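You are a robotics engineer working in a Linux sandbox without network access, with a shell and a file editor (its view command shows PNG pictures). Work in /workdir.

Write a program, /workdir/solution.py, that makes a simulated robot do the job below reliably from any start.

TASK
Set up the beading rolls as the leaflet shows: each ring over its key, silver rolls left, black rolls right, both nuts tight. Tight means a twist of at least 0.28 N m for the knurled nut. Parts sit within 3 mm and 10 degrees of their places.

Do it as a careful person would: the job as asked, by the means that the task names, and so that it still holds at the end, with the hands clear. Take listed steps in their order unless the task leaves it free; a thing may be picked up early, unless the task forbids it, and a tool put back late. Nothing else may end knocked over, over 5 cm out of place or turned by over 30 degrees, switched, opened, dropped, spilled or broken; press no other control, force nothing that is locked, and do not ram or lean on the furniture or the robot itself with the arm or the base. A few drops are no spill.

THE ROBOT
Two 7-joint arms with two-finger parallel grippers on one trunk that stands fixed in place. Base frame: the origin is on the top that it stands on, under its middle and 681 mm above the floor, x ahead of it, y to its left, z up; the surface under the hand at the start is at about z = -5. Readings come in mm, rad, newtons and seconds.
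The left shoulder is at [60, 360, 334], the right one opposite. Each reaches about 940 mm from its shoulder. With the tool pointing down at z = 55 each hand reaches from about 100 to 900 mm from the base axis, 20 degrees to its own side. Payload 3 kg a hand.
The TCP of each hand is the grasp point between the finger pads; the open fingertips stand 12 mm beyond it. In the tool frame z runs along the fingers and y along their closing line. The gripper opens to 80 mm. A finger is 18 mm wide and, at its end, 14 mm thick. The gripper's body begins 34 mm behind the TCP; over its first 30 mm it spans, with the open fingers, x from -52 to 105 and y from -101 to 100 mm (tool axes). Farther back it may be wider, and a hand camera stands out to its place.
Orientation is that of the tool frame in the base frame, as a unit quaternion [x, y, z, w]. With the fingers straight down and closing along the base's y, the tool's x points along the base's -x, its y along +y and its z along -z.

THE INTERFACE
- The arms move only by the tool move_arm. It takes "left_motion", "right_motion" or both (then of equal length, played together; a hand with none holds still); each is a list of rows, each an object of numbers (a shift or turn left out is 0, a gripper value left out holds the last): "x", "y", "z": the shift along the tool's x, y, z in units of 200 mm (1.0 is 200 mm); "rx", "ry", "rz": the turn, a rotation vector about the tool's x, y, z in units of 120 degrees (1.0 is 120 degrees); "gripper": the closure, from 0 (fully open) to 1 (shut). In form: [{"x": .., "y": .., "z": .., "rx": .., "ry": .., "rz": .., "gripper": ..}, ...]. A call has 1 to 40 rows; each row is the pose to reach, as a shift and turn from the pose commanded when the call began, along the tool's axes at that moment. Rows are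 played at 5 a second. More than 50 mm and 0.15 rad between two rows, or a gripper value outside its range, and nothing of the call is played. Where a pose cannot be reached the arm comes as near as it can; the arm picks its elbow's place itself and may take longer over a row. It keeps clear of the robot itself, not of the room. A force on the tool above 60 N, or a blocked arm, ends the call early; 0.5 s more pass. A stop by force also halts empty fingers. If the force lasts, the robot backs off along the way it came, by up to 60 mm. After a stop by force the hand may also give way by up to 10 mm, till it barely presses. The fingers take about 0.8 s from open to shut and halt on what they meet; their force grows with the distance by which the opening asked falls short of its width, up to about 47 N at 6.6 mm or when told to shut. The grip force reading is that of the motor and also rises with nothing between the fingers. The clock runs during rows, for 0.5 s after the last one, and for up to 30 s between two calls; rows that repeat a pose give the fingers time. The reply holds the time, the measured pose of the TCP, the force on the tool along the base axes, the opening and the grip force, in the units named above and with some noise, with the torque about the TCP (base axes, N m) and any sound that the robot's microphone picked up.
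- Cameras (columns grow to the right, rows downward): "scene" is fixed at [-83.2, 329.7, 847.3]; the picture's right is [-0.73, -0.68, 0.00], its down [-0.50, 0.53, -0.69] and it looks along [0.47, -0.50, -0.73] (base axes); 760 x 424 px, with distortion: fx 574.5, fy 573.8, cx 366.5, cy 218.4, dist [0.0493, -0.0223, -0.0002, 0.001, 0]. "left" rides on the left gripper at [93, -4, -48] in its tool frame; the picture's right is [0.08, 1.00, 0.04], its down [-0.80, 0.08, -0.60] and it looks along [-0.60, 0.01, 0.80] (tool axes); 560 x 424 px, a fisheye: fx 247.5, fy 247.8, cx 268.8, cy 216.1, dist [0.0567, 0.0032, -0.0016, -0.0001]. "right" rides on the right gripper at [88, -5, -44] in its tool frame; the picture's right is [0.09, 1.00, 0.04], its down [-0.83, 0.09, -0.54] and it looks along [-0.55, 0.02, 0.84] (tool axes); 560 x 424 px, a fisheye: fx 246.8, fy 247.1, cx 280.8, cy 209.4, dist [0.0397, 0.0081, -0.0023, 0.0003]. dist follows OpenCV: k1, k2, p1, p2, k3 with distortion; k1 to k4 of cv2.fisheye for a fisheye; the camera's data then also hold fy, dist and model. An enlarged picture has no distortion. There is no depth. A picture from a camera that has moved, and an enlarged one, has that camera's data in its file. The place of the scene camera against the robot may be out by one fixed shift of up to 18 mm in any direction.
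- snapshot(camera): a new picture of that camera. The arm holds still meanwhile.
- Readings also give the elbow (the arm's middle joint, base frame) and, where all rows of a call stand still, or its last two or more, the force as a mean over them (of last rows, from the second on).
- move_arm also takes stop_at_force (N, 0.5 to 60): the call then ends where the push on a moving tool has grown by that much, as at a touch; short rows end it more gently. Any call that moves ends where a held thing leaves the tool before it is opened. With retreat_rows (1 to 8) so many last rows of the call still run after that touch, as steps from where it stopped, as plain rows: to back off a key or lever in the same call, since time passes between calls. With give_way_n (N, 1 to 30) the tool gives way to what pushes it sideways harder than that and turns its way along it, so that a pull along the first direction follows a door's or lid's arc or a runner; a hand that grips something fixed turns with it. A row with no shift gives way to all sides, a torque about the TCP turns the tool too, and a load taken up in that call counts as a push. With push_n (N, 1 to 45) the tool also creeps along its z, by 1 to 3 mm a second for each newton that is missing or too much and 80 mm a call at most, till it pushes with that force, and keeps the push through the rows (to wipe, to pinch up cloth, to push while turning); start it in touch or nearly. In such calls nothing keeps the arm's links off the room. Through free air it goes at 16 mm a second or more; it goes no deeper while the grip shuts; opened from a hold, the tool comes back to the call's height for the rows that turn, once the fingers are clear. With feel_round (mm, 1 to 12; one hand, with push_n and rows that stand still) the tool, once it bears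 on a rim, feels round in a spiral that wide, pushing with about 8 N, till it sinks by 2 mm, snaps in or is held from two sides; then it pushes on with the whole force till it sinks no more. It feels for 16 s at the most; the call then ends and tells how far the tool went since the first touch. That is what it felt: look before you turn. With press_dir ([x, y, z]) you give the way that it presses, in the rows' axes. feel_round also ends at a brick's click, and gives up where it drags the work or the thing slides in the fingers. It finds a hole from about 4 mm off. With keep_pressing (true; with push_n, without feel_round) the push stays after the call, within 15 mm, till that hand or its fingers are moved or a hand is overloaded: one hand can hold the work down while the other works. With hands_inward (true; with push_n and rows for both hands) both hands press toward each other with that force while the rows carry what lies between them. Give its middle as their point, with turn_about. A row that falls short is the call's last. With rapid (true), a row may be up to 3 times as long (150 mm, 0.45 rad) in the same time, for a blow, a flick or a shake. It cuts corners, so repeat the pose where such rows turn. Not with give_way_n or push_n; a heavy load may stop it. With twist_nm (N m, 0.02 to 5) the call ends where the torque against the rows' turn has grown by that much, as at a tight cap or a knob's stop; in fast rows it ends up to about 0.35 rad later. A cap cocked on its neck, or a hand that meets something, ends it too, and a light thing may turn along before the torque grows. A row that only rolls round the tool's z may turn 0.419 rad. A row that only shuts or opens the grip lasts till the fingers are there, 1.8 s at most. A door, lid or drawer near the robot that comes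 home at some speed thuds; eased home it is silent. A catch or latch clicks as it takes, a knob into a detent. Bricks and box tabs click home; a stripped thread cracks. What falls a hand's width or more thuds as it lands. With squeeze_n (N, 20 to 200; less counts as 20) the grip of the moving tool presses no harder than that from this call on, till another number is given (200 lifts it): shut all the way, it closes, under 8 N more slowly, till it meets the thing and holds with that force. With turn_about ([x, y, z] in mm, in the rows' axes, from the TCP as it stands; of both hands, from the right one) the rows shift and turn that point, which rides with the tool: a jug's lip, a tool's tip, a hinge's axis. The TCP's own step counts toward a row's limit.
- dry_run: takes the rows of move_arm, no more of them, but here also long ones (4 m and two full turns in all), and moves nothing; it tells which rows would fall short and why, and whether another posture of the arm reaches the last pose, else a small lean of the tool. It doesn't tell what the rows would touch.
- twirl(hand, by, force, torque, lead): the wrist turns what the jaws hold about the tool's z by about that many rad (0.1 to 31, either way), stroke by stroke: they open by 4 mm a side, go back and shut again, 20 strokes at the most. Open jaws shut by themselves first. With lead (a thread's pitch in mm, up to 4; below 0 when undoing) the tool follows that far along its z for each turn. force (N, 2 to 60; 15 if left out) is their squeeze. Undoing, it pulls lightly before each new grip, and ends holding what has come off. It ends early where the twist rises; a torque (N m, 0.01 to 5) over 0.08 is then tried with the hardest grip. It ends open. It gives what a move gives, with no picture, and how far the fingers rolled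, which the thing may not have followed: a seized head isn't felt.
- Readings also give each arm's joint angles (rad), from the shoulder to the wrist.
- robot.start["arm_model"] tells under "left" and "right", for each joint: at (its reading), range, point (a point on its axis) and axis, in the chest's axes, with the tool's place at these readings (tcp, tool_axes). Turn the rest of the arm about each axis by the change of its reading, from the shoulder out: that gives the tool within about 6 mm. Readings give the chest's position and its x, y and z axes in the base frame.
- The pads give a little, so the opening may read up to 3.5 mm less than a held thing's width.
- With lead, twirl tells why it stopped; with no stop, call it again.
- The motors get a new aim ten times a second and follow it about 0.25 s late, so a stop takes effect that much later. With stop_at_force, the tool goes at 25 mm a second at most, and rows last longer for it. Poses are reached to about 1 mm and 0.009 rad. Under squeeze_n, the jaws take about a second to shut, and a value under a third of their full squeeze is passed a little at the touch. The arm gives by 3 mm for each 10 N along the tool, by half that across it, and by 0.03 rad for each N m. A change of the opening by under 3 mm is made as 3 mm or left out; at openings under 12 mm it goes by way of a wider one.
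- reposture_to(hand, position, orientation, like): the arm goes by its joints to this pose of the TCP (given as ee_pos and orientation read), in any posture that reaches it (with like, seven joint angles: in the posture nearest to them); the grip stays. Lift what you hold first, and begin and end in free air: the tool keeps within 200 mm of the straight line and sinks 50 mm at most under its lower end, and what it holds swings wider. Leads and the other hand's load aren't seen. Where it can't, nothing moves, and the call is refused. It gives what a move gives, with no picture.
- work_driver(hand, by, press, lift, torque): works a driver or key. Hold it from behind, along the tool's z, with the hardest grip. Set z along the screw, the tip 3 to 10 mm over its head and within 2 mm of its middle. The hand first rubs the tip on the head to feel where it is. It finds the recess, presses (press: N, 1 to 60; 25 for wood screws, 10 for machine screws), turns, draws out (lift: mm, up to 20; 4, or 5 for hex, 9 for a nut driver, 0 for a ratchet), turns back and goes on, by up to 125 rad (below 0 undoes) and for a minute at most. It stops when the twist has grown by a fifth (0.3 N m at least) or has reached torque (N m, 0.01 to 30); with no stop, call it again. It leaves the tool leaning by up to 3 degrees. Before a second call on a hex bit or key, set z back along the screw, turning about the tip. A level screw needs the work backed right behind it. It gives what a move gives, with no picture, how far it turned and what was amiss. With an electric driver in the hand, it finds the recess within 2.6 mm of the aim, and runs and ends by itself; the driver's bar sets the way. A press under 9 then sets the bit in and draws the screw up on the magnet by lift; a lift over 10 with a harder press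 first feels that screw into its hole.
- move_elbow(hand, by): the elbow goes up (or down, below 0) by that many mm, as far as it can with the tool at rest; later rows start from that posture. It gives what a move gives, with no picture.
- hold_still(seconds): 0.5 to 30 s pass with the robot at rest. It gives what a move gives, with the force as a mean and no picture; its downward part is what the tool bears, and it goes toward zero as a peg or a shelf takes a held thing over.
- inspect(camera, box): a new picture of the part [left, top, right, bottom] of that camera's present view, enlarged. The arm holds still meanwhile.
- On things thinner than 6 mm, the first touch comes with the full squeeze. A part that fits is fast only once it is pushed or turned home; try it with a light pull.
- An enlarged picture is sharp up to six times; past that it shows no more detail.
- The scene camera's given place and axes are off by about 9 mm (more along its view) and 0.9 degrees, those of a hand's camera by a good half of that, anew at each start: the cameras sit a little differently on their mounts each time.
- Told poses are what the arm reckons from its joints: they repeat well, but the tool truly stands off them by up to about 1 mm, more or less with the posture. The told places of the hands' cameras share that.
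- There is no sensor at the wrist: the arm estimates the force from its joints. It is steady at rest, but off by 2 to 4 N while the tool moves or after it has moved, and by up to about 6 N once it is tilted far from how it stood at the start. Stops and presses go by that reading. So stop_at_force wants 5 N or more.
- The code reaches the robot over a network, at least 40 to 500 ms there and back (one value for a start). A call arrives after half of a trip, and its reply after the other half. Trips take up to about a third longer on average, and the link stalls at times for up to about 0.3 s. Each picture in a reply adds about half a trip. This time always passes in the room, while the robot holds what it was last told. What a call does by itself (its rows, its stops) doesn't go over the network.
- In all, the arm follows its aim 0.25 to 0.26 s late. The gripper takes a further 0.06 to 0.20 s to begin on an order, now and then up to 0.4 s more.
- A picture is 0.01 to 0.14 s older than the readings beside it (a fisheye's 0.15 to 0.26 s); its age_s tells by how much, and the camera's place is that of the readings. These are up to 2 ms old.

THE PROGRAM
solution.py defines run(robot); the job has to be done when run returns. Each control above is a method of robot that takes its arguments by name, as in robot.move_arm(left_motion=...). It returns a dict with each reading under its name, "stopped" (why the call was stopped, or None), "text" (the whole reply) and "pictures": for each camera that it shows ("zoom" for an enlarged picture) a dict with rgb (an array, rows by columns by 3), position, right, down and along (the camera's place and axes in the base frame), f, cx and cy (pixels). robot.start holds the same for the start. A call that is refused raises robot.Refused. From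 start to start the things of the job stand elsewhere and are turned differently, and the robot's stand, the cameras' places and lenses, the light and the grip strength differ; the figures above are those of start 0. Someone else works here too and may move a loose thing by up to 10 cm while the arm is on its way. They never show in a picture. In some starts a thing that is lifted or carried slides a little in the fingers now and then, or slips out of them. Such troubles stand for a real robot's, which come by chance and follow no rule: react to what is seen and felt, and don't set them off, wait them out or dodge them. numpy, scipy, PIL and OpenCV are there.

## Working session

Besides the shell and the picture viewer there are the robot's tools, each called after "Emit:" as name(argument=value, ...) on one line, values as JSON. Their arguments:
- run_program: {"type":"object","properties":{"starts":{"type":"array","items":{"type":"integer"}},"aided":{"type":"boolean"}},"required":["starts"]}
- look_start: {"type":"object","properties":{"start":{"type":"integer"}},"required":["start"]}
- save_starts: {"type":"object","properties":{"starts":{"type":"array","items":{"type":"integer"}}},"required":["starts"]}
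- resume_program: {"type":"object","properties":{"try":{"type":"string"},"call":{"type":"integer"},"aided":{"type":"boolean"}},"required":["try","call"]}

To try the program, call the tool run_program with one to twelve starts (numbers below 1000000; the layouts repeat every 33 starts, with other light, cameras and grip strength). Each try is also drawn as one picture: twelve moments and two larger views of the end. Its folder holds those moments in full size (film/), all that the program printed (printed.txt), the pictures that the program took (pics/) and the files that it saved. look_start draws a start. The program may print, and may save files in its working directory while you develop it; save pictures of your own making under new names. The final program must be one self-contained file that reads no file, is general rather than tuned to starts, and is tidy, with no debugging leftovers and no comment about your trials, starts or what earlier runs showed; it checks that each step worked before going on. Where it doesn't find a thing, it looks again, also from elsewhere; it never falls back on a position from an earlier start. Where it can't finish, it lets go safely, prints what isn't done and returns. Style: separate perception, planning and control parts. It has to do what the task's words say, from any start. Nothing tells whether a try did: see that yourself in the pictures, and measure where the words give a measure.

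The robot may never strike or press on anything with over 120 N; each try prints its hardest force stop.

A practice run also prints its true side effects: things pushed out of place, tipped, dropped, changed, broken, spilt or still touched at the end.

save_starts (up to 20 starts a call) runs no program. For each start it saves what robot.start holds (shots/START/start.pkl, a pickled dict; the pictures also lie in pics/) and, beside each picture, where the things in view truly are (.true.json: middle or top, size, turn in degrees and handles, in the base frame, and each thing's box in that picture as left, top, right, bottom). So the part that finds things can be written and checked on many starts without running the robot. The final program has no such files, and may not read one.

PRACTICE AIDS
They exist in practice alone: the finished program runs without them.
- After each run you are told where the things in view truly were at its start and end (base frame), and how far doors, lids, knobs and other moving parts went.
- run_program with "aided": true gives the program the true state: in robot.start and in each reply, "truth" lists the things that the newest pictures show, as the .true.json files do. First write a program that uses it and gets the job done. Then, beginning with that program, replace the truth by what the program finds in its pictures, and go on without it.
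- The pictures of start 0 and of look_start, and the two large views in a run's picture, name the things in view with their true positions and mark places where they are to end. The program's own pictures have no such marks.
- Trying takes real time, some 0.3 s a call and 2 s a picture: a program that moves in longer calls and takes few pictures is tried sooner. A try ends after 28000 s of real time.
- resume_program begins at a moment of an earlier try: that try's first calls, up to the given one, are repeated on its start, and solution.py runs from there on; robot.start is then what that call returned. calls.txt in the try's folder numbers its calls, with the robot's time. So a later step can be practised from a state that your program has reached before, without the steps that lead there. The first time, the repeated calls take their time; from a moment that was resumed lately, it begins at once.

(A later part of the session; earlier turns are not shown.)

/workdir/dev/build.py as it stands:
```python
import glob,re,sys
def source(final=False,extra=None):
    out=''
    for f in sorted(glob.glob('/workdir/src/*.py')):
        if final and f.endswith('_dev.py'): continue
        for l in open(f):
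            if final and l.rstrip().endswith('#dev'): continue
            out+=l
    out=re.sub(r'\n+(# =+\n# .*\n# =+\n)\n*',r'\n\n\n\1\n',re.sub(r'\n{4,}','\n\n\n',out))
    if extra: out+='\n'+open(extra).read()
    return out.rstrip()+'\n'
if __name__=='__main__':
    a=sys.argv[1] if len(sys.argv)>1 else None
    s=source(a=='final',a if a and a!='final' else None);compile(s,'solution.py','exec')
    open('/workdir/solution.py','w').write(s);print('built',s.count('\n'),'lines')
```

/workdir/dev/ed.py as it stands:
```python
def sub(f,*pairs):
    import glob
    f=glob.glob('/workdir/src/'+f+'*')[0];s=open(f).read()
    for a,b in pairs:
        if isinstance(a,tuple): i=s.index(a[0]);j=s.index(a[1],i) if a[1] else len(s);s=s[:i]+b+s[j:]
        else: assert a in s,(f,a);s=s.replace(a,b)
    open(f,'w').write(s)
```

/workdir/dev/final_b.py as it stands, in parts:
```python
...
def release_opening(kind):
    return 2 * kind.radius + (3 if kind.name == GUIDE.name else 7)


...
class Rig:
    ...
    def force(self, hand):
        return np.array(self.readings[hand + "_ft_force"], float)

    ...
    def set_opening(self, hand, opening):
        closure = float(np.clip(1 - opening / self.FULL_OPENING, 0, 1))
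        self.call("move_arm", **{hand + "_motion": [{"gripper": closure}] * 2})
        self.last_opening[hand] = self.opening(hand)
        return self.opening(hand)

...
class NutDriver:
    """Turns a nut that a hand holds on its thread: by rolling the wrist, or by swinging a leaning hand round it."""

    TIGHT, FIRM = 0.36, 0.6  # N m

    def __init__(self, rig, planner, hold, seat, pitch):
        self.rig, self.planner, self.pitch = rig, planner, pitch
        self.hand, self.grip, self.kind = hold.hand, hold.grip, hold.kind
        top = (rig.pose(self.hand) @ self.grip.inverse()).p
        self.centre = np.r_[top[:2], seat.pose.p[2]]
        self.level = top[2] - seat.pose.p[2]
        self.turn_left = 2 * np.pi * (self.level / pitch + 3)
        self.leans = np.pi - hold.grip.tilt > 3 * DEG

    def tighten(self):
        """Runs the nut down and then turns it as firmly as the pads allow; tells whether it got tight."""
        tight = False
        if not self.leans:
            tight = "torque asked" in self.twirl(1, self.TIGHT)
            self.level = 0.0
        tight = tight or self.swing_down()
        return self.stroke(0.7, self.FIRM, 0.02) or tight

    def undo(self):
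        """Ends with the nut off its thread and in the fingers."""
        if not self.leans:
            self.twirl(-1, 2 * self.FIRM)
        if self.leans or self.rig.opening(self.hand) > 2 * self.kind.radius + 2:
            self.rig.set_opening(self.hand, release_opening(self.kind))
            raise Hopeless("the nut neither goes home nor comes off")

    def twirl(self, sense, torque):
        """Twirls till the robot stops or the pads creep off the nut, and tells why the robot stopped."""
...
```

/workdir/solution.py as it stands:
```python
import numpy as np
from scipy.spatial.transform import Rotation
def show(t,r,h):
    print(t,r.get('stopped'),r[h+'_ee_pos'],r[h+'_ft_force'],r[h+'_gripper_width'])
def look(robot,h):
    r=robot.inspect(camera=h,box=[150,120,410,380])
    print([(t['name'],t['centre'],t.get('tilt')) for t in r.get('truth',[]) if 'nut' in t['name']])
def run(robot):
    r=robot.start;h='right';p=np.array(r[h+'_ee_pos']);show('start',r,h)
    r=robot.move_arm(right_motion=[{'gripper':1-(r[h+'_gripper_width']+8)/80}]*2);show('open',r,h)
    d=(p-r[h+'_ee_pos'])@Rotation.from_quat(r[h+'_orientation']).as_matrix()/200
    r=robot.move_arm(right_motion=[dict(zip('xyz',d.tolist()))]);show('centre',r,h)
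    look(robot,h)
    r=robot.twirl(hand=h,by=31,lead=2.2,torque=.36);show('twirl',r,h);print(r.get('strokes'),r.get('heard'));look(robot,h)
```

```bash
cd /workdir && python3 - <<'E'
exec(open('/workdir/dev/ed.py').read())
sub('56',('''    TIGHT, FIRM = 0.36, 0.6  # N m
''','''    TIGHT, FIRM = 0.36, 0.6  # N m
    SIDE_STRAIN = 5.0  # N
'''),
('''        if not self.leans:
            tight = "torque asked" in self.twirl(1, self.TIGHT)
''','''        if not self.leans:
            self.ease_strain()
            tight = "torque asked" in self.twirl(1, self.TIGHT)
'''),
('''    def undo(self):
''','''    def ease_strain(self):
        """Lets a nut that the fingers press sideways against its thread settle by itself, before it is turned."""
        if np.linalg.norm(self.rig.force(self.hand)[:2]) > self.SIDE_STRAIN:
            self.rig.set_opening(self.hand, release_opening(self.kind))

    def undo(self):
'''))
E
python3 dev/build.py final && python3 dev/unused.py; cp solution.py dev/final_c.py; diff dev/final_b.py dev/final_c.py; wc solution.py
```

```text
built 3057 lines
unused [('run', 3049)]
undefined []
lines 3057 longest 130 over 120: 41
2383a2384
>     SIDE_STRAIN = 5.0  # N
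2397a2399
>             self.ease_strain()
2401a2404,2408
> 
>     def ease_strain(self):
>         """Lets a nut that the fingers press sideways against its thread settle by itself, before it is turned."""
>         if np.linalg.norm(self.rig.force(self.hand)[:2]) > self.SIDE_STRAIN:
>             self.rig.set_opening(self.hand, release_opening(self.kind))
  3057  17868 154879 solution.py
```

Emit:
run_program(starts=[216,217,218,219,220,221,222,223])

```text
start 216: the program ran to its end; ended at 1178 s after 481 calls; force stops 0; side effects: none; picture: runs/050_start216/film.png
truly, at the start (base frame, mm): long spacer middle [148.0, -29.0, 13.0], turned -103.0 degrees; triple ridged roll middle [225.0, -160.0, 13.0], turned 1.0 degrees; short spacer middle [524.0, 122.0, 8.0], turned -178.0 degrees; twin ridged roll middle [181.0, 32.0, 15.0], turned -136.0 degrees; brass bush middle [407.0, 192.0, 8.0], turned -66.0 degrees; long spacer middle [433.0, -21.0, 13.0], turned 177.0 degrees; triple grooved roll middle [325.0, -218.0, 13.0], turned -2.0 degrees; short spacer middle [452.0, -234.0, 8.0], turned -53.0 degrees; twin grooved roll middle [187.0, -353.0, 15.0], turned -159.0 degrees; brass bush middle [442.0, 87.0, 8.0], turned 141.0 degrees; steady bridge middle [570.0, -373.0, 8.0], turned 137.0 degrees; rim guide middle [417.0, 312.0, 15.0], turned 37.0 degrees; knurled nut middle [306.0, -328.0, 9.0], turned -131.0 degrees; knurled nut middle [565.0, 230.0, 9.0], turned -98.0 degrees; leaflet middle [650.0, -52.0, 136.0], turned -94.0 degrees; spray bottle middle [661.0, -601.0, 144.0], turned -87.0 degrees
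truly, at the end (base frame, mm): long spacer middle [349.0, -24.0, 35.0], turned -94.0 degrees; triple ridged roll middle [349.0, -23.0, 61.0], turned -94.0 degrees; short spacer middle [344.0, -103.0, 82.0], turned -93.0 degrees; twin ridged roll middle [349.0, -23.0, 106.0], turned -94.0 degrees; brass bush middle [350.0, -23.0, 129.0], turned -95.0 degrees; long spacer middle [344.0, -103.0, 35.0], turned -96.0 degrees; triple grooved roll middle [344.0, -103.0, 61.0], turned -94.0 degrees; short spacer middle [350.0, -23.0, 82.0], turned -94.0 degrees; twin grooved roll middle [343.0, -103.0, 106.0], turned -94.0 degrees; brass bush middle [343.0, -103.0, 129.0], turned -94.0 degrees; steady bridge middle [347.0, -63.0, 145.0], turned -94.0 degrees; rim guide middle [285.0, -58.0, 37.0], turned -94.0 degrees; knurled nut middle [350.0, -23.0, 162.0], turned 19.0 degrees; knurled nut middle [344.0, -103.0, 162.0], turned 2.0 degrees
The left triple ridged roll needs another try: it is not where it was seen.
The right twin grooved roll needs another try: it has turned in the fingers.
The right twin grooved roll needs another try: it does not come to stand upright.
The roll set is assembled.

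start 217: the program ran to its end; ended at 1305 s after 476 calls; force stops 0; side effects: none; picture: runs/050_start217/film.png
truly, at the start (base frame, mm): long spacer middle [310.0, 153.0, 9.0], turned 93.0 degrees; triple ridged roll middle [449.0, -163.0, 9.0], turned 10.0 degrees; short spacer middle [307.0, 212.0, 4.0], turned -106.0 degrees; twin ridged roll middle [423.0, 144.0, 11.0], turned -95.0 degrees; brass bush middle [457.0, 26.0, 4.0], turned 9.0 degrees; long spacer middle [116.0, 86.0, 9.0], turned 105.0 degrees; triple grooved roll middle [454.0, -75.0, 9.0], turned -158.0 degrees; short spacer middle [96.0, -187.0, 4.0], turned -37.0 degrees; twin grooved roll middle [514.0, -229.0, 11.0], turned -46.0 degrees; brass bush middle [80.0, 219.0, 4.0], turned 15.0 degrees; steady bridge middle [351.0, -234.0, 4.0], turned -113.0 degrees; rim guide middle [384.0, 264.0, 11.0], turned 38.0 degrees; knurled nut middle [211.0, 269.0, 5.0], turned -134.0 degrees; knurled nut middle [168.0, -79.0, 5.0], turned -142.0 degrees; spray bottle middle [569.0, 452.0, 126.0], turned -141.0 degrees; leaflet middle [610.0, 56.0, 127.0], turned -85.0 degrees
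truly, at the end (base frame, mm): long spacer middle [321.0, -2.0, 31.0], turned -86.0 degrees; triple ridged roll middle [315.0, 66.0, 58.0], turned -88.0 degrees; short spacer middle [316.0, 66.0, 80.0], turned -85.0 degrees; twin ridged roll middle [315.0, 66.0, 103.0], turned -85.0 degrees; brass bush middle [321.0, -2.0, 127.0], turned -85.0 degrees; long spacer middle [316.0, 66.0, 31.0], turned -88.0 degrees; triple grooved roll middle [321.0, -2.0, 58.0], turned -86.0 degrees; twin grooved roll middle [321.0, -2.0, 103.0], turned -84.0 degrees; brass bush middle [316.0, 66.0, 127.0], turned -86.0 degrees; steady bridge middle [318.0, 31.0, 143.0], turned -85.0 degrees; rim guide middle [266.0, 28.0, 34.0], turned 94.0 degrees; knurled nut middle [321.0, -2.0, 161.0], turned 55.0 degrees; knurled nut middle [316.0, 66.0, 161.0], turned 130.0 degrees
The left brass bush needs another try: it does not stand as it seemed.
The roll set is assembled.

start 218: the program ran to its end; ended at 1122 s after 437 calls; force stops 0; side effects: none; picture: runs/050_start218/film.png
truly, at the start (base frame, mm): long spacer middle [399.0, 384.0, 8.0], turned 160.0 degrees; triple ridged roll middle [151.0, 252.0, 8.0], turned -101.0 degrees; short spacer middle [345.0, 237.0, 4.0], turned 42.0 degrees; twin ridged roll middle [181.0, 115.0, 10.0], turned 11.0 degrees; brass bush middle [348.0, -156.0, 4.0], turned 25.0 degrees; long spacer middle [486.0, 403.0, 8.0], turned 80.0 degrees; triple grooved roll middle [361.0, -241.0, 8.0], turned -144.0 degrees; short spacer middle [182.0, 37.0, 4.0], turned -10.0 degrees; twin grooved roll middle [220.0, -222.0, 10.0], turned -57.0 degrees; brass bush middle [160.0, -204.0, 4.0], turned -118.0 degrees;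 steady bridge middle [344.0, -352.0, 4.0], turned -94.0 degrees; rim guide middle [465.0, 246.0, 10.0], turned -99.0 degrees; knurled nut middle [414.0, 222.0, 5.0], turned 161.0 degrees; knurled nut middle [232.0, -142.0, 5.0], turned -83.0 degrees; leaflet middle [582.0, 33.0, 119.0], turned -94.0 degrees; plastic cup middle [582.0, -333.0, 44.0], turned -137.0 degrees
truly, at the end (base frame, mm): long spacer middle [301.0, 13.0, 28.0], turned -93.0 degrees; triple ridged roll middle [305.0, 84.0, 51.0], turned -92.0 degrees; short spacer middle [305.0, 84.0, 69.0], turned -93.0 degrees; twin ridged roll middle [305.0, 83.0, 89.0], turned -93.0 degrees; brass bush middle [305.0, 84.0, 109.0], turned -94.0 degrees; long spacer middle [305.0, 84.0, 28.0], turned -93.0 degrees; triple grooved roll middle [301.0, 13.0, 51.0], turned -93.0 degrees; short spacer middle [301.0, 12.0, 69.0], turned -94.0 degrees; twin grooved roll middle [301.0, 12.0, 89.0], turned -93.0 degrees; brass bush middle [301.0, 12.0, 109.0], turned -93.0 degrees; steady bridge middle [304.0, 48.0, 123.0], turned -93.0 degrees; rim guide middle [247.0, 52.0, 30.0], turned 87.0 degrees; knurled nut middle [305.0, 84.0, 138.0], turned -7.0 degrees; knurled nut middle [301.0, 13.0, 138.0], turned -98.0 degrees
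The left triple ridged roll needs another try: it does not stand as it seemed.
The right triple grooved roll needs another try: it does not stand as it seemed.
The roll set is assembled.

start 219: the program ran to its end; ended at 1405 s after 563 calls; force stops 0; side effects: none; picture: runs/050_start219/film.png
truly, at the start (base frame, mm): long spacer middle [94.0, 53.0, 2.0], turned 70.0 degrees; triple ridged roll middle [307.0, -349.0, 2.0], turned 119.0 degrees; short spacer middle [467.0, 233.0, -2.0], turned -84.0 degrees; twin ridged roll middle [335.0, -240.0, 4.0], turned -101.0 degrees; brass bush middle [181.0, -192.0, -2.0], turned 131.0 degrees; long spacer middle [395.0, 58.0, 2.0], turned -156.0 degrees; triple grooved roll middle [164.0, -255.0, 2.0], turned -4.0 degrees; short spacer middle [423.0, -133.0, -2.0], turned 131.0 degrees; twin grooved roll middle [311.0, 121.0, 4.0], turned 7.0 degrees; brass bush middle [380.0, -39.0, -2.0], turned -49.0 degrees; steady bridge middle [435.0, -429.0, -2.0], turned 105.0 degrees; rim guide middle [214.0, 263.0, 4.0], turned -83.0 degrees; knurled nut middle [239.0, 23.0, -1.0], turned -124.0 degrees; knurled nut middle [552.0, -344.0, -1.0], turned -154.0 degrees; leaflet middle [556.0, -37.0, 104.0], turned -83.0 degrees
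truly, at the end (base frame, mm): triple ridged roll middle [298.0, -69.0, 47.0], turned -84.0 degrees; short spacer middle [298.0, -68.0, 66.0], turned 99.0 degrees; twin ridged roll middle [298.0, -69.0, 88.0], turned -83.0 degrees; brass bush middle [298.0, -68.0, 109.0], turned -77.0 degrees; long spacer middle [298.0, -68.0, 23.0], turned -84.0 degrees; triple grooved roll middle [306.0, -137.0, 47.0], turned -84.0 degrees; short spacer middle [306.0, -137.0, 66.0], turned -83.0 degrees; twin grooved roll middle [306.0, -137.0, 88.0], turned -83.0 degrees; brass bush middle [306.0, -137.0, 109.0], turned -83.0 degrees; steady bridge middle [302.0, -102.0, 124.0], turned -83.0 degrees; rim guide middle [249.0, -109.0, 25.0], turned -83.0 degrees; knurled nut middle [307.0, -137.0, 139.0], turned 128.0 degrees; knurled nut middle [299.0, -68.0, 139.0], turned -125.0 degrees
The right long spacer needs another try: the part slipped out of the fingers.
The left short spacer needs another try: the part slipped out of the fingers.
The left short spacer needs another try: the part slipped out of the fingers.
The left brass bush needs another try: it has turned in the fingers.
The left brass bush needs another try: it has turned in the fingers.
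The left brass bush needs another try: it has turned in the fingers.
The left knurled nut needs another try: the part slipped out of the fingers.
The rim guide needs another try: the part slipped out of the fingers.
The roll set is assembled.

start 220: the program ran to its end; ended at 1157 s after 428 calls; force stops 0; side effects: none; picture: runs/050_start220/film.png
truly, at the start (base frame, mm): long spacer middle [366.0, 22.0, 11.0], turned 42.0 degrees; triple ridged roll middle [182.0, -214.0, 11.0], turned 3.0 degrees; short spacer middle [283.0, -181.0, 6.0], turned 124.0 degrees; twin ridged roll middle [205.0, -77.0, 13.0], turned -10.0 degrees; brass bush middle [356.0, 170.0, 6.0], turned 102.0 degrees; long spacer middle [453.0, -127.0, 11.0], turned -176.0 degrees; triple grooved roll middle [302.0, -251.0, 11.0], turned -96.0 degrees; short spacer middle [204.0, 357.0, 6.0], turned 33.0 degrees; twin grooved roll middle [388.0, -73.0, 13.0], turned -152.0 degrees; brass bush middle [300.0, -88.0, 6.0], turned 60.0 degrees; steady bridge middle [320.0, -351.0, 6.0], turned 53.0 degrees; rim guide middle [400.0, 396.0, 13.0], turned -109.0 degrees; knurled nut middle [313.0, 199.0, 7.0], turned 177.0 degrees; knurled nut middle [135.0, 219.0, 7.0], turned -161.0 degrees; leaflet middle [558.0, 88.0, 119.0], turned -81.0 degrees; plastic cup middle [423.0, -473.0, 45.0], turned -65.0 degrees
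truly, at the end (base frame, mm): long spacer middle [291.0, -2.0, 31.0], turned -83.0 degrees; triple ridged roll middle [282.0, 63.0, 56.0], turned -83.0 degrees; short spacer middle [282.0, 64.0, 75.0], turned -85.0 degrees; twin ridged roll middle [282.0, 63.0, 96.0], turned -83.0 degrees; brass bush middle [282.0, 64.0, 118.0], turned -83.0 degrees; long spacer middle [283.0, 64.0, 31.0], turned -83.0 degrees; triple grooved roll middle [290.0, -2.0, 56.0], turned -84.0 degrees; short spacer middle [290.0, -2.0, 75.0], turned -83.0 degrees; twin grooved roll middle [290.0, -2.0, 96.0], turned -82.0 degrees; brass bush middle [290.0, -2.0, 118.0], turned -83.0 degrees; steady bridge middle [286.0, 31.0, 133.0], turned 97.0 degrees; rim guide middle [236.0, 26.0, 33.0], turned -83.0 degrees; knurled nut middle [283.0, 64.0, 148.0], turned -64.0 degrees; knurled nut middle [290.0, -2.0, 148.0], turned -87.0 degrees
The right triple grooved roll needs another try: it does not stand as it seemed.
The roll set is assembled.

start 221: the program ran to its end; ended at 1393 s after 512 calls; force stops 0; side effects: none; picture: runs/050_start221/film.png
truly, at the start (base frame, mm): long spacer middle [162.0, 248.0, 9.0], turned 6.0 degrees; triple ridged roll middle [203.0, -234.0, 9.0], turned -84.0 degrees; short spacer middle [88.0, 38.0, 4.0], turned 29.0 degrees; twin ridged roll middle [342.0, -216.0, 10.0], turned -87.0 degrees; brass bush middle [360.0, 263.0, 4.0], turned -1.0 degrees; long spacer middle [123.0, -46.0, 9.0], turned -76.0 degrees; triple grooved roll middle [224.0, 149.0, 9.0], turned -34.0 degrees; short spacer middle [267.0, 103.0, 4.0], turned -121.0 degrees; twin grooved roll middle [235.0, 305.0, 10.0], turned 18.0 degrees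; brass bush middle [345.0, -20.0, 4.0], turned 96.0 degrees; steady bridge middle [192.0, -445.0, 4.0], turned 34.0 degrees; rim guide middle [152.0, 143.0, 10.0], turned 118.0 degrees; knurled nut middle [322.0, -113.0, 5.0], turned 168.0 degrees; knurled nut middle [282.0, -308.0, 5.0], turned 40.0 degrees; leaflet middle [486.0, -40.0, 128.0], turned -90.0 degrees; spray bottle middle [470.0, -426.0, 122.0], turned 8.0 degrees
truly, at the end (base frame, mm): long spacer middle [244.0, -74.0, 28.0], turned -93.0 degrees; triple ridged roll middle [244.0, -7.0, 51.0], turned -91.0 degrees; twin ridged roll middle [244.0, -7.0, 90.0], turned -89.0 degrees; brass bush middle [244.0, -7.0, 110.0], turned -90.0 degrees; triple grooved roll middle [244.0, -73.0, 51.0], turned -87.0 degrees; short spacer middle [244.0, -7.0, 69.0], turned -90.0 degrees; twin grooved roll middle [244.0, -74.0, 90.0], turned -90.0 degrees; brass bush middle [244.0, -74.0, 110.0], turned -89.0 degrees; steady bridge middle [244.0, -40.0, 124.0], turned -90.0 degrees; rim guide middle [193.0, -40.0, 30.0], turned -90.0 degrees; knurled nut middle [244.0, -74.0, 139.0], turned -134.0 degrees; knurled nut middle [244.0, -7.0, 139.0], turned -118.0 degrees
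The left brass bush needs another try: it does not stand as it seemed.
The roll set is assembled.

start 222: the program ran to its end; ended at 1936 s after 1029 calls; force stops 0; side effects: none; picture: runs/050_start222/film.png
truly, at the start (base frame, mm): long spacer middle [85.0, -151.0, 10.0], turned -25.0 degrees; triple ridged roll middle [358.0, -231.0, 10.0], turned 65.0 degrees; short spacer middle [231.0, -664.0, 5.0], turned 16.0 degrees; twin ridged roll middle [264.0, -271.0, 12.0], turned -119.0 degrees; brass bush middle [423.0, -335.0, 5.0], turned 1.0 degrees; long spacer middle [351.0, -418.0, 10.0], turned -125.0 degrees; triple grooved roll middle [208.0, -61.0, 10.0], turned -156.0 degrees; short spacer middle [239.0, -754.0, 5.0], turned -8.0 degrees; twin grooved roll middle [77.0, -557.0, 12.0], turned -120.0 degrees; brass bush middle [391.0, -687.0, 5.0], turned -85.0 degrees; steady bridge middle [322.0, -622.0, 5.0], turned -124.0 degrees; rim guide middle [258.0, -141.0, 12.0], turned 17.0 degrees; knurled nut middle [442.0, -127.0, 6.0], turned 87.0 degrees; knurled nut middle [117.0, -677.0, 6.0], turned -144.0 degrees; deionised water jug middle [18.0, -826.0, 127.0], turned -52.0 degrees; cup lid middle [436.0, 19.0, 9.0], turned 63.0 degrees
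truly, at the end (base frame, mm): long spacer middle [272.0, -407.0, 33.0], turned -95.0 degrees; triple ridged roll middle [272.0, -407.0, 60.0], turned -93.0 degrees; twin ridged roll middle [272.0, -407.0, 105.0], turned -96.0 degrees; brass bush middle [272.0, -407.0, 129.0], turned -96.0 degrees; long spacer middle [265.0, -481.0, 33.0], turned -95.0 degrees; triple grooved roll middle [265.0, -481.0, 60.0], turned -95.0 degrees; short spacer middle [272.0, -407.0, 81.0], turned -96.0 degrees; twin grooved roll middle [266.0, -481.0, 105.0], turned -95.0 degrees; brass bush middle [266.0, -480.0, 129.0], turned -95.0 degrees; steady bridge middle [269.0, -443.0, 146.0], turned -95.0 degrees; rim guide middle [212.0, -438.0, 35.0], turned 85.0 degrees; knurled nut middle [273.0, -407.0, 163.0], turned -117.0 degrees; knurled nut middle [266.0, -481.0, 163.0], turned -117.0 degrees
The right long spacer needs another try: something stands where it was to be set down.
The right triple grooved roll needs another try: it does not stand as it seemed.
The right triple grooved roll needs another try: it does not stand as it seemed.
The left short spacer needs another try: the part slipped out of the fingers.
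The roll set is assembled.

start 223: the program ran to its end; ended at 1201 s after 558 calls; force stops 0; side effects: none; picture: runs/050_start223/film.png
truly, at the start (base frame, mm): long spacer middle [297.0, 145.0, 5.0], turned -29.0 degrees; triple ridged roll middle [300.0, 306.0, 5.0], turned 82.0 degrees; short spacer middle [55.0, 130.0, 0.0], turned 79.0 degrees; twin ridged roll middle [201.0, -231.0, 7.0], turned -173.0 degrees; brass bush middle [438.0, -182.0, 0.0], turned 41.0 degrees; long spacer middle [474.0, -30.0, 5.0], turned -16.0 degrees; triple grooved roll middle [236.0, -317.0, 5.0], turned 82.0 degrees; short spacer middle [355.0, 139.0, 0.0], turned -19.0 degrees; twin grooved roll middle [183.0, -85.0, 7.0], turned -81.0 degrees; brass bush middle [259.0, 243.0, 0.0], turned -132.0 degrees; steady bridge middle [393.0, -362.0, 0.0], turned 143.0 degrees; rim guide middle [180.0, 81.0, 7.0], turned -114.0 degrees; knurled nut middle [383.0, 240.0, 1.0], turned 51.0 degrees; knurled nut middle [452.0, 92.0, 1.0], turned 92.0 degrees; leaflet middle [616.0, -67.0, 128.0], turned -95.0 degrees; cup lid middle [387.0, 479.0, 4.0], turned 128.0 degrees
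truly, at the end (base frame, mm): long spacer middle [330.0, 21.0, 29.0], turned -95.0 degrees; triple ridged roll middle [330.0, 21.0, 57.0], turned -97.0 degrees; twin ridged roll middle [329.0, 21.0, 105.0], turned -95.0 degrees; brass bush middle [323.0, -58.0, 129.0], turned -95.0 degrees; long spacer middle [323.0, -58.0, 29.0], turned -94.0 degrees; triple grooved roll middle [323.0, -58.0, 57.0], turned -95.0 degrees; short spacer middle [330.0, 21.0, 80.0], turned -94.0 degrees; twin grooved roll middle [323.0, -58.0, 105.0], turned -93.0 degrees; brass bush middle [330.0, 22.0, 129.0], turned -95.0 degrees; steady bridge middle [327.0, -18.0, 147.0], turned 85.0 degrees; rim guide middle [265.0, -13.0, 31.0], turned -95.0 degrees; knurled nut middle [330.0, 21.0, 165.0], turned 151.0 degrees; knurled nut middle [323.0, -58.0, 165.0], turned -124.0 degrees
The left long spacer needs another try: it did not go home.
The left long spacer needs another try: it has turned in the fingers.
The right triple grooved roll needs another try: it does not stand as it seemed.
The right short spacer needs another try: it has turned in the fingers.
The right short spacer needs another try: it has turned in the fingers.
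The right short spacer needs another try: it has turned in the fingers.
The right short spacer needs another try: it did not go home.
The right short spacer needs another try: it has turned in the fingers.
The right short spacer needs another try: it has turned in the fingers.
The left twin ridged roll needs another try: the part slipped out of the fingers.
The roll set is assembled.
```

View /workdir/runs/050_start219/film.png

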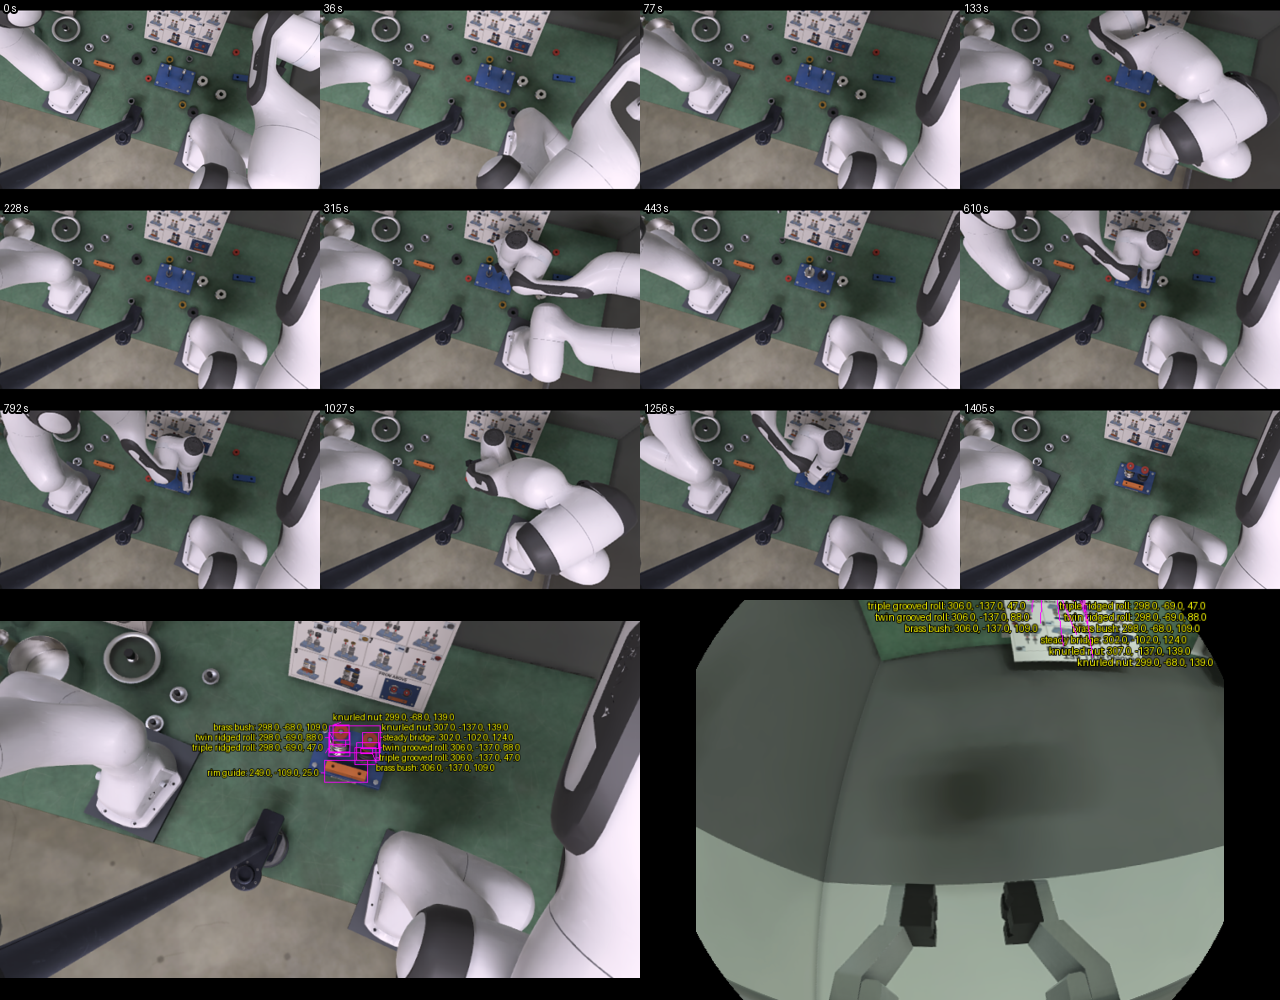

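```bash
cd /workdir; cat dev/pp.py; ls runs/050_start219; ls runs/050_start219/pics | wc -l; ls runs/050_start219/pics | head -8; grep -n -i "left the tool" runs/050_start219/calls.txt | head; sed -n 1,5p runs/050_start219/calls.txt
```

```text
exec(open('/workdir/dev/lib.py').read())
# pp.py run cols scale a b : pictures a..b (list index) from pics/
F=sorted(glob.glob(rundir(sys.argv[1].replace('s','_start'))+'/pics/*zoom.png'))[int(sys.argv[4]):int(sys.argv[5]) or None]
save([tag(cv2.imread(f)[...,::-1],f[-12:-9]) for f in F],int(sys.argv[2]),float(sys.argv[3]))
calls.txt
film
film.png
pics
printed.txt
solution.py
182
000_left.json
000_left.png
000_right.json
000_right.png
000_scene.json
000_scene.png
008_zoom.json
008_zoom.png
1 3.5 s move_arm
2 5.3 s move_arm
3 7.5 s reposture_to
4 9.2 s reposture_to
5 10.4 s hold_still
```

```bash
cd /workdir && ls runs/050_start219/pics/*zoom.png | xargs -n1 basename | cut -c1-3 | tr '\n' ' '; python3 dev/pp.py 050s219 6 0.33 22 52
```

```text
008 011 016 020 024 027 031 035 038 042 045 050 054 059 062 068 072 077 082 087 096 100 105 109 114 124 134 142 155 174 187 194 202 213 221 229 234 242 249 255 265 274 286 295 303 311 316 324 337 344 354 359 366 374 379 387 394 399 407 411 415 419 426 431 439 447 454 462 470 477 485 490 498 503 511 527 536 543 560 565 570 578 586 593 601 606 610 618 
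```

View /workdir/view/m.png

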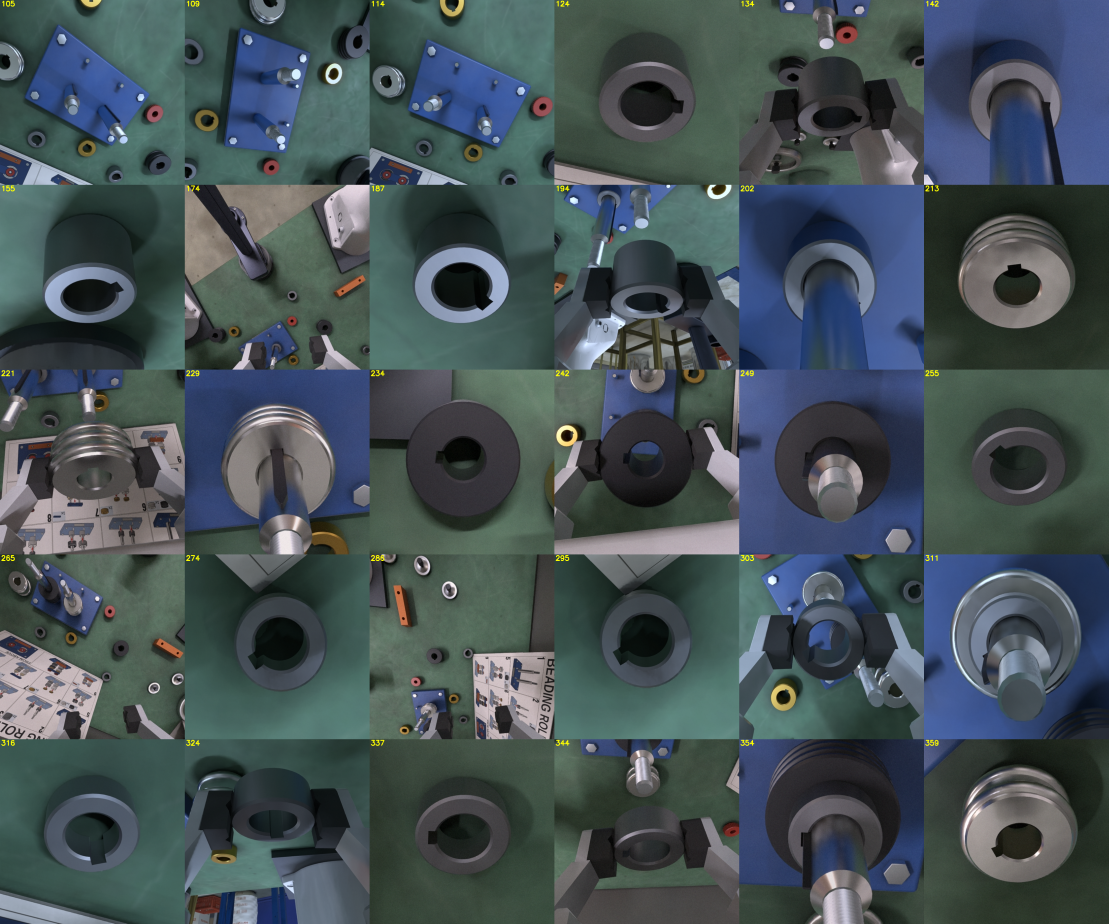

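```bash
cd /workdir && python3 - <<'E'
import cv2,numpy as np
ims=[]
for n in (255,316,337,274,295,311):
    im=cv2.imread(f'runs/050_start219/pics/{n:03d}_zoom.png')
    h,w=im.shape[:2]
    c=im[int(h*.15):int(h*.85),int(w*.15):int(w*.85)]
    c=cv2.resize(c,(500,500),interpolation=cv2.INTER_CUBIC).astype(float)
    c=255*(c/np.percentile(c,99.5)).clip(0,1)**0.8
    ims.append(c.astype(np.uint8))
cv2.imwrite('view/m.png',np.vstack([np.hstack(ims[:3]),np.hstack(ims[3:])]))
E
```

```text
(no output)
```

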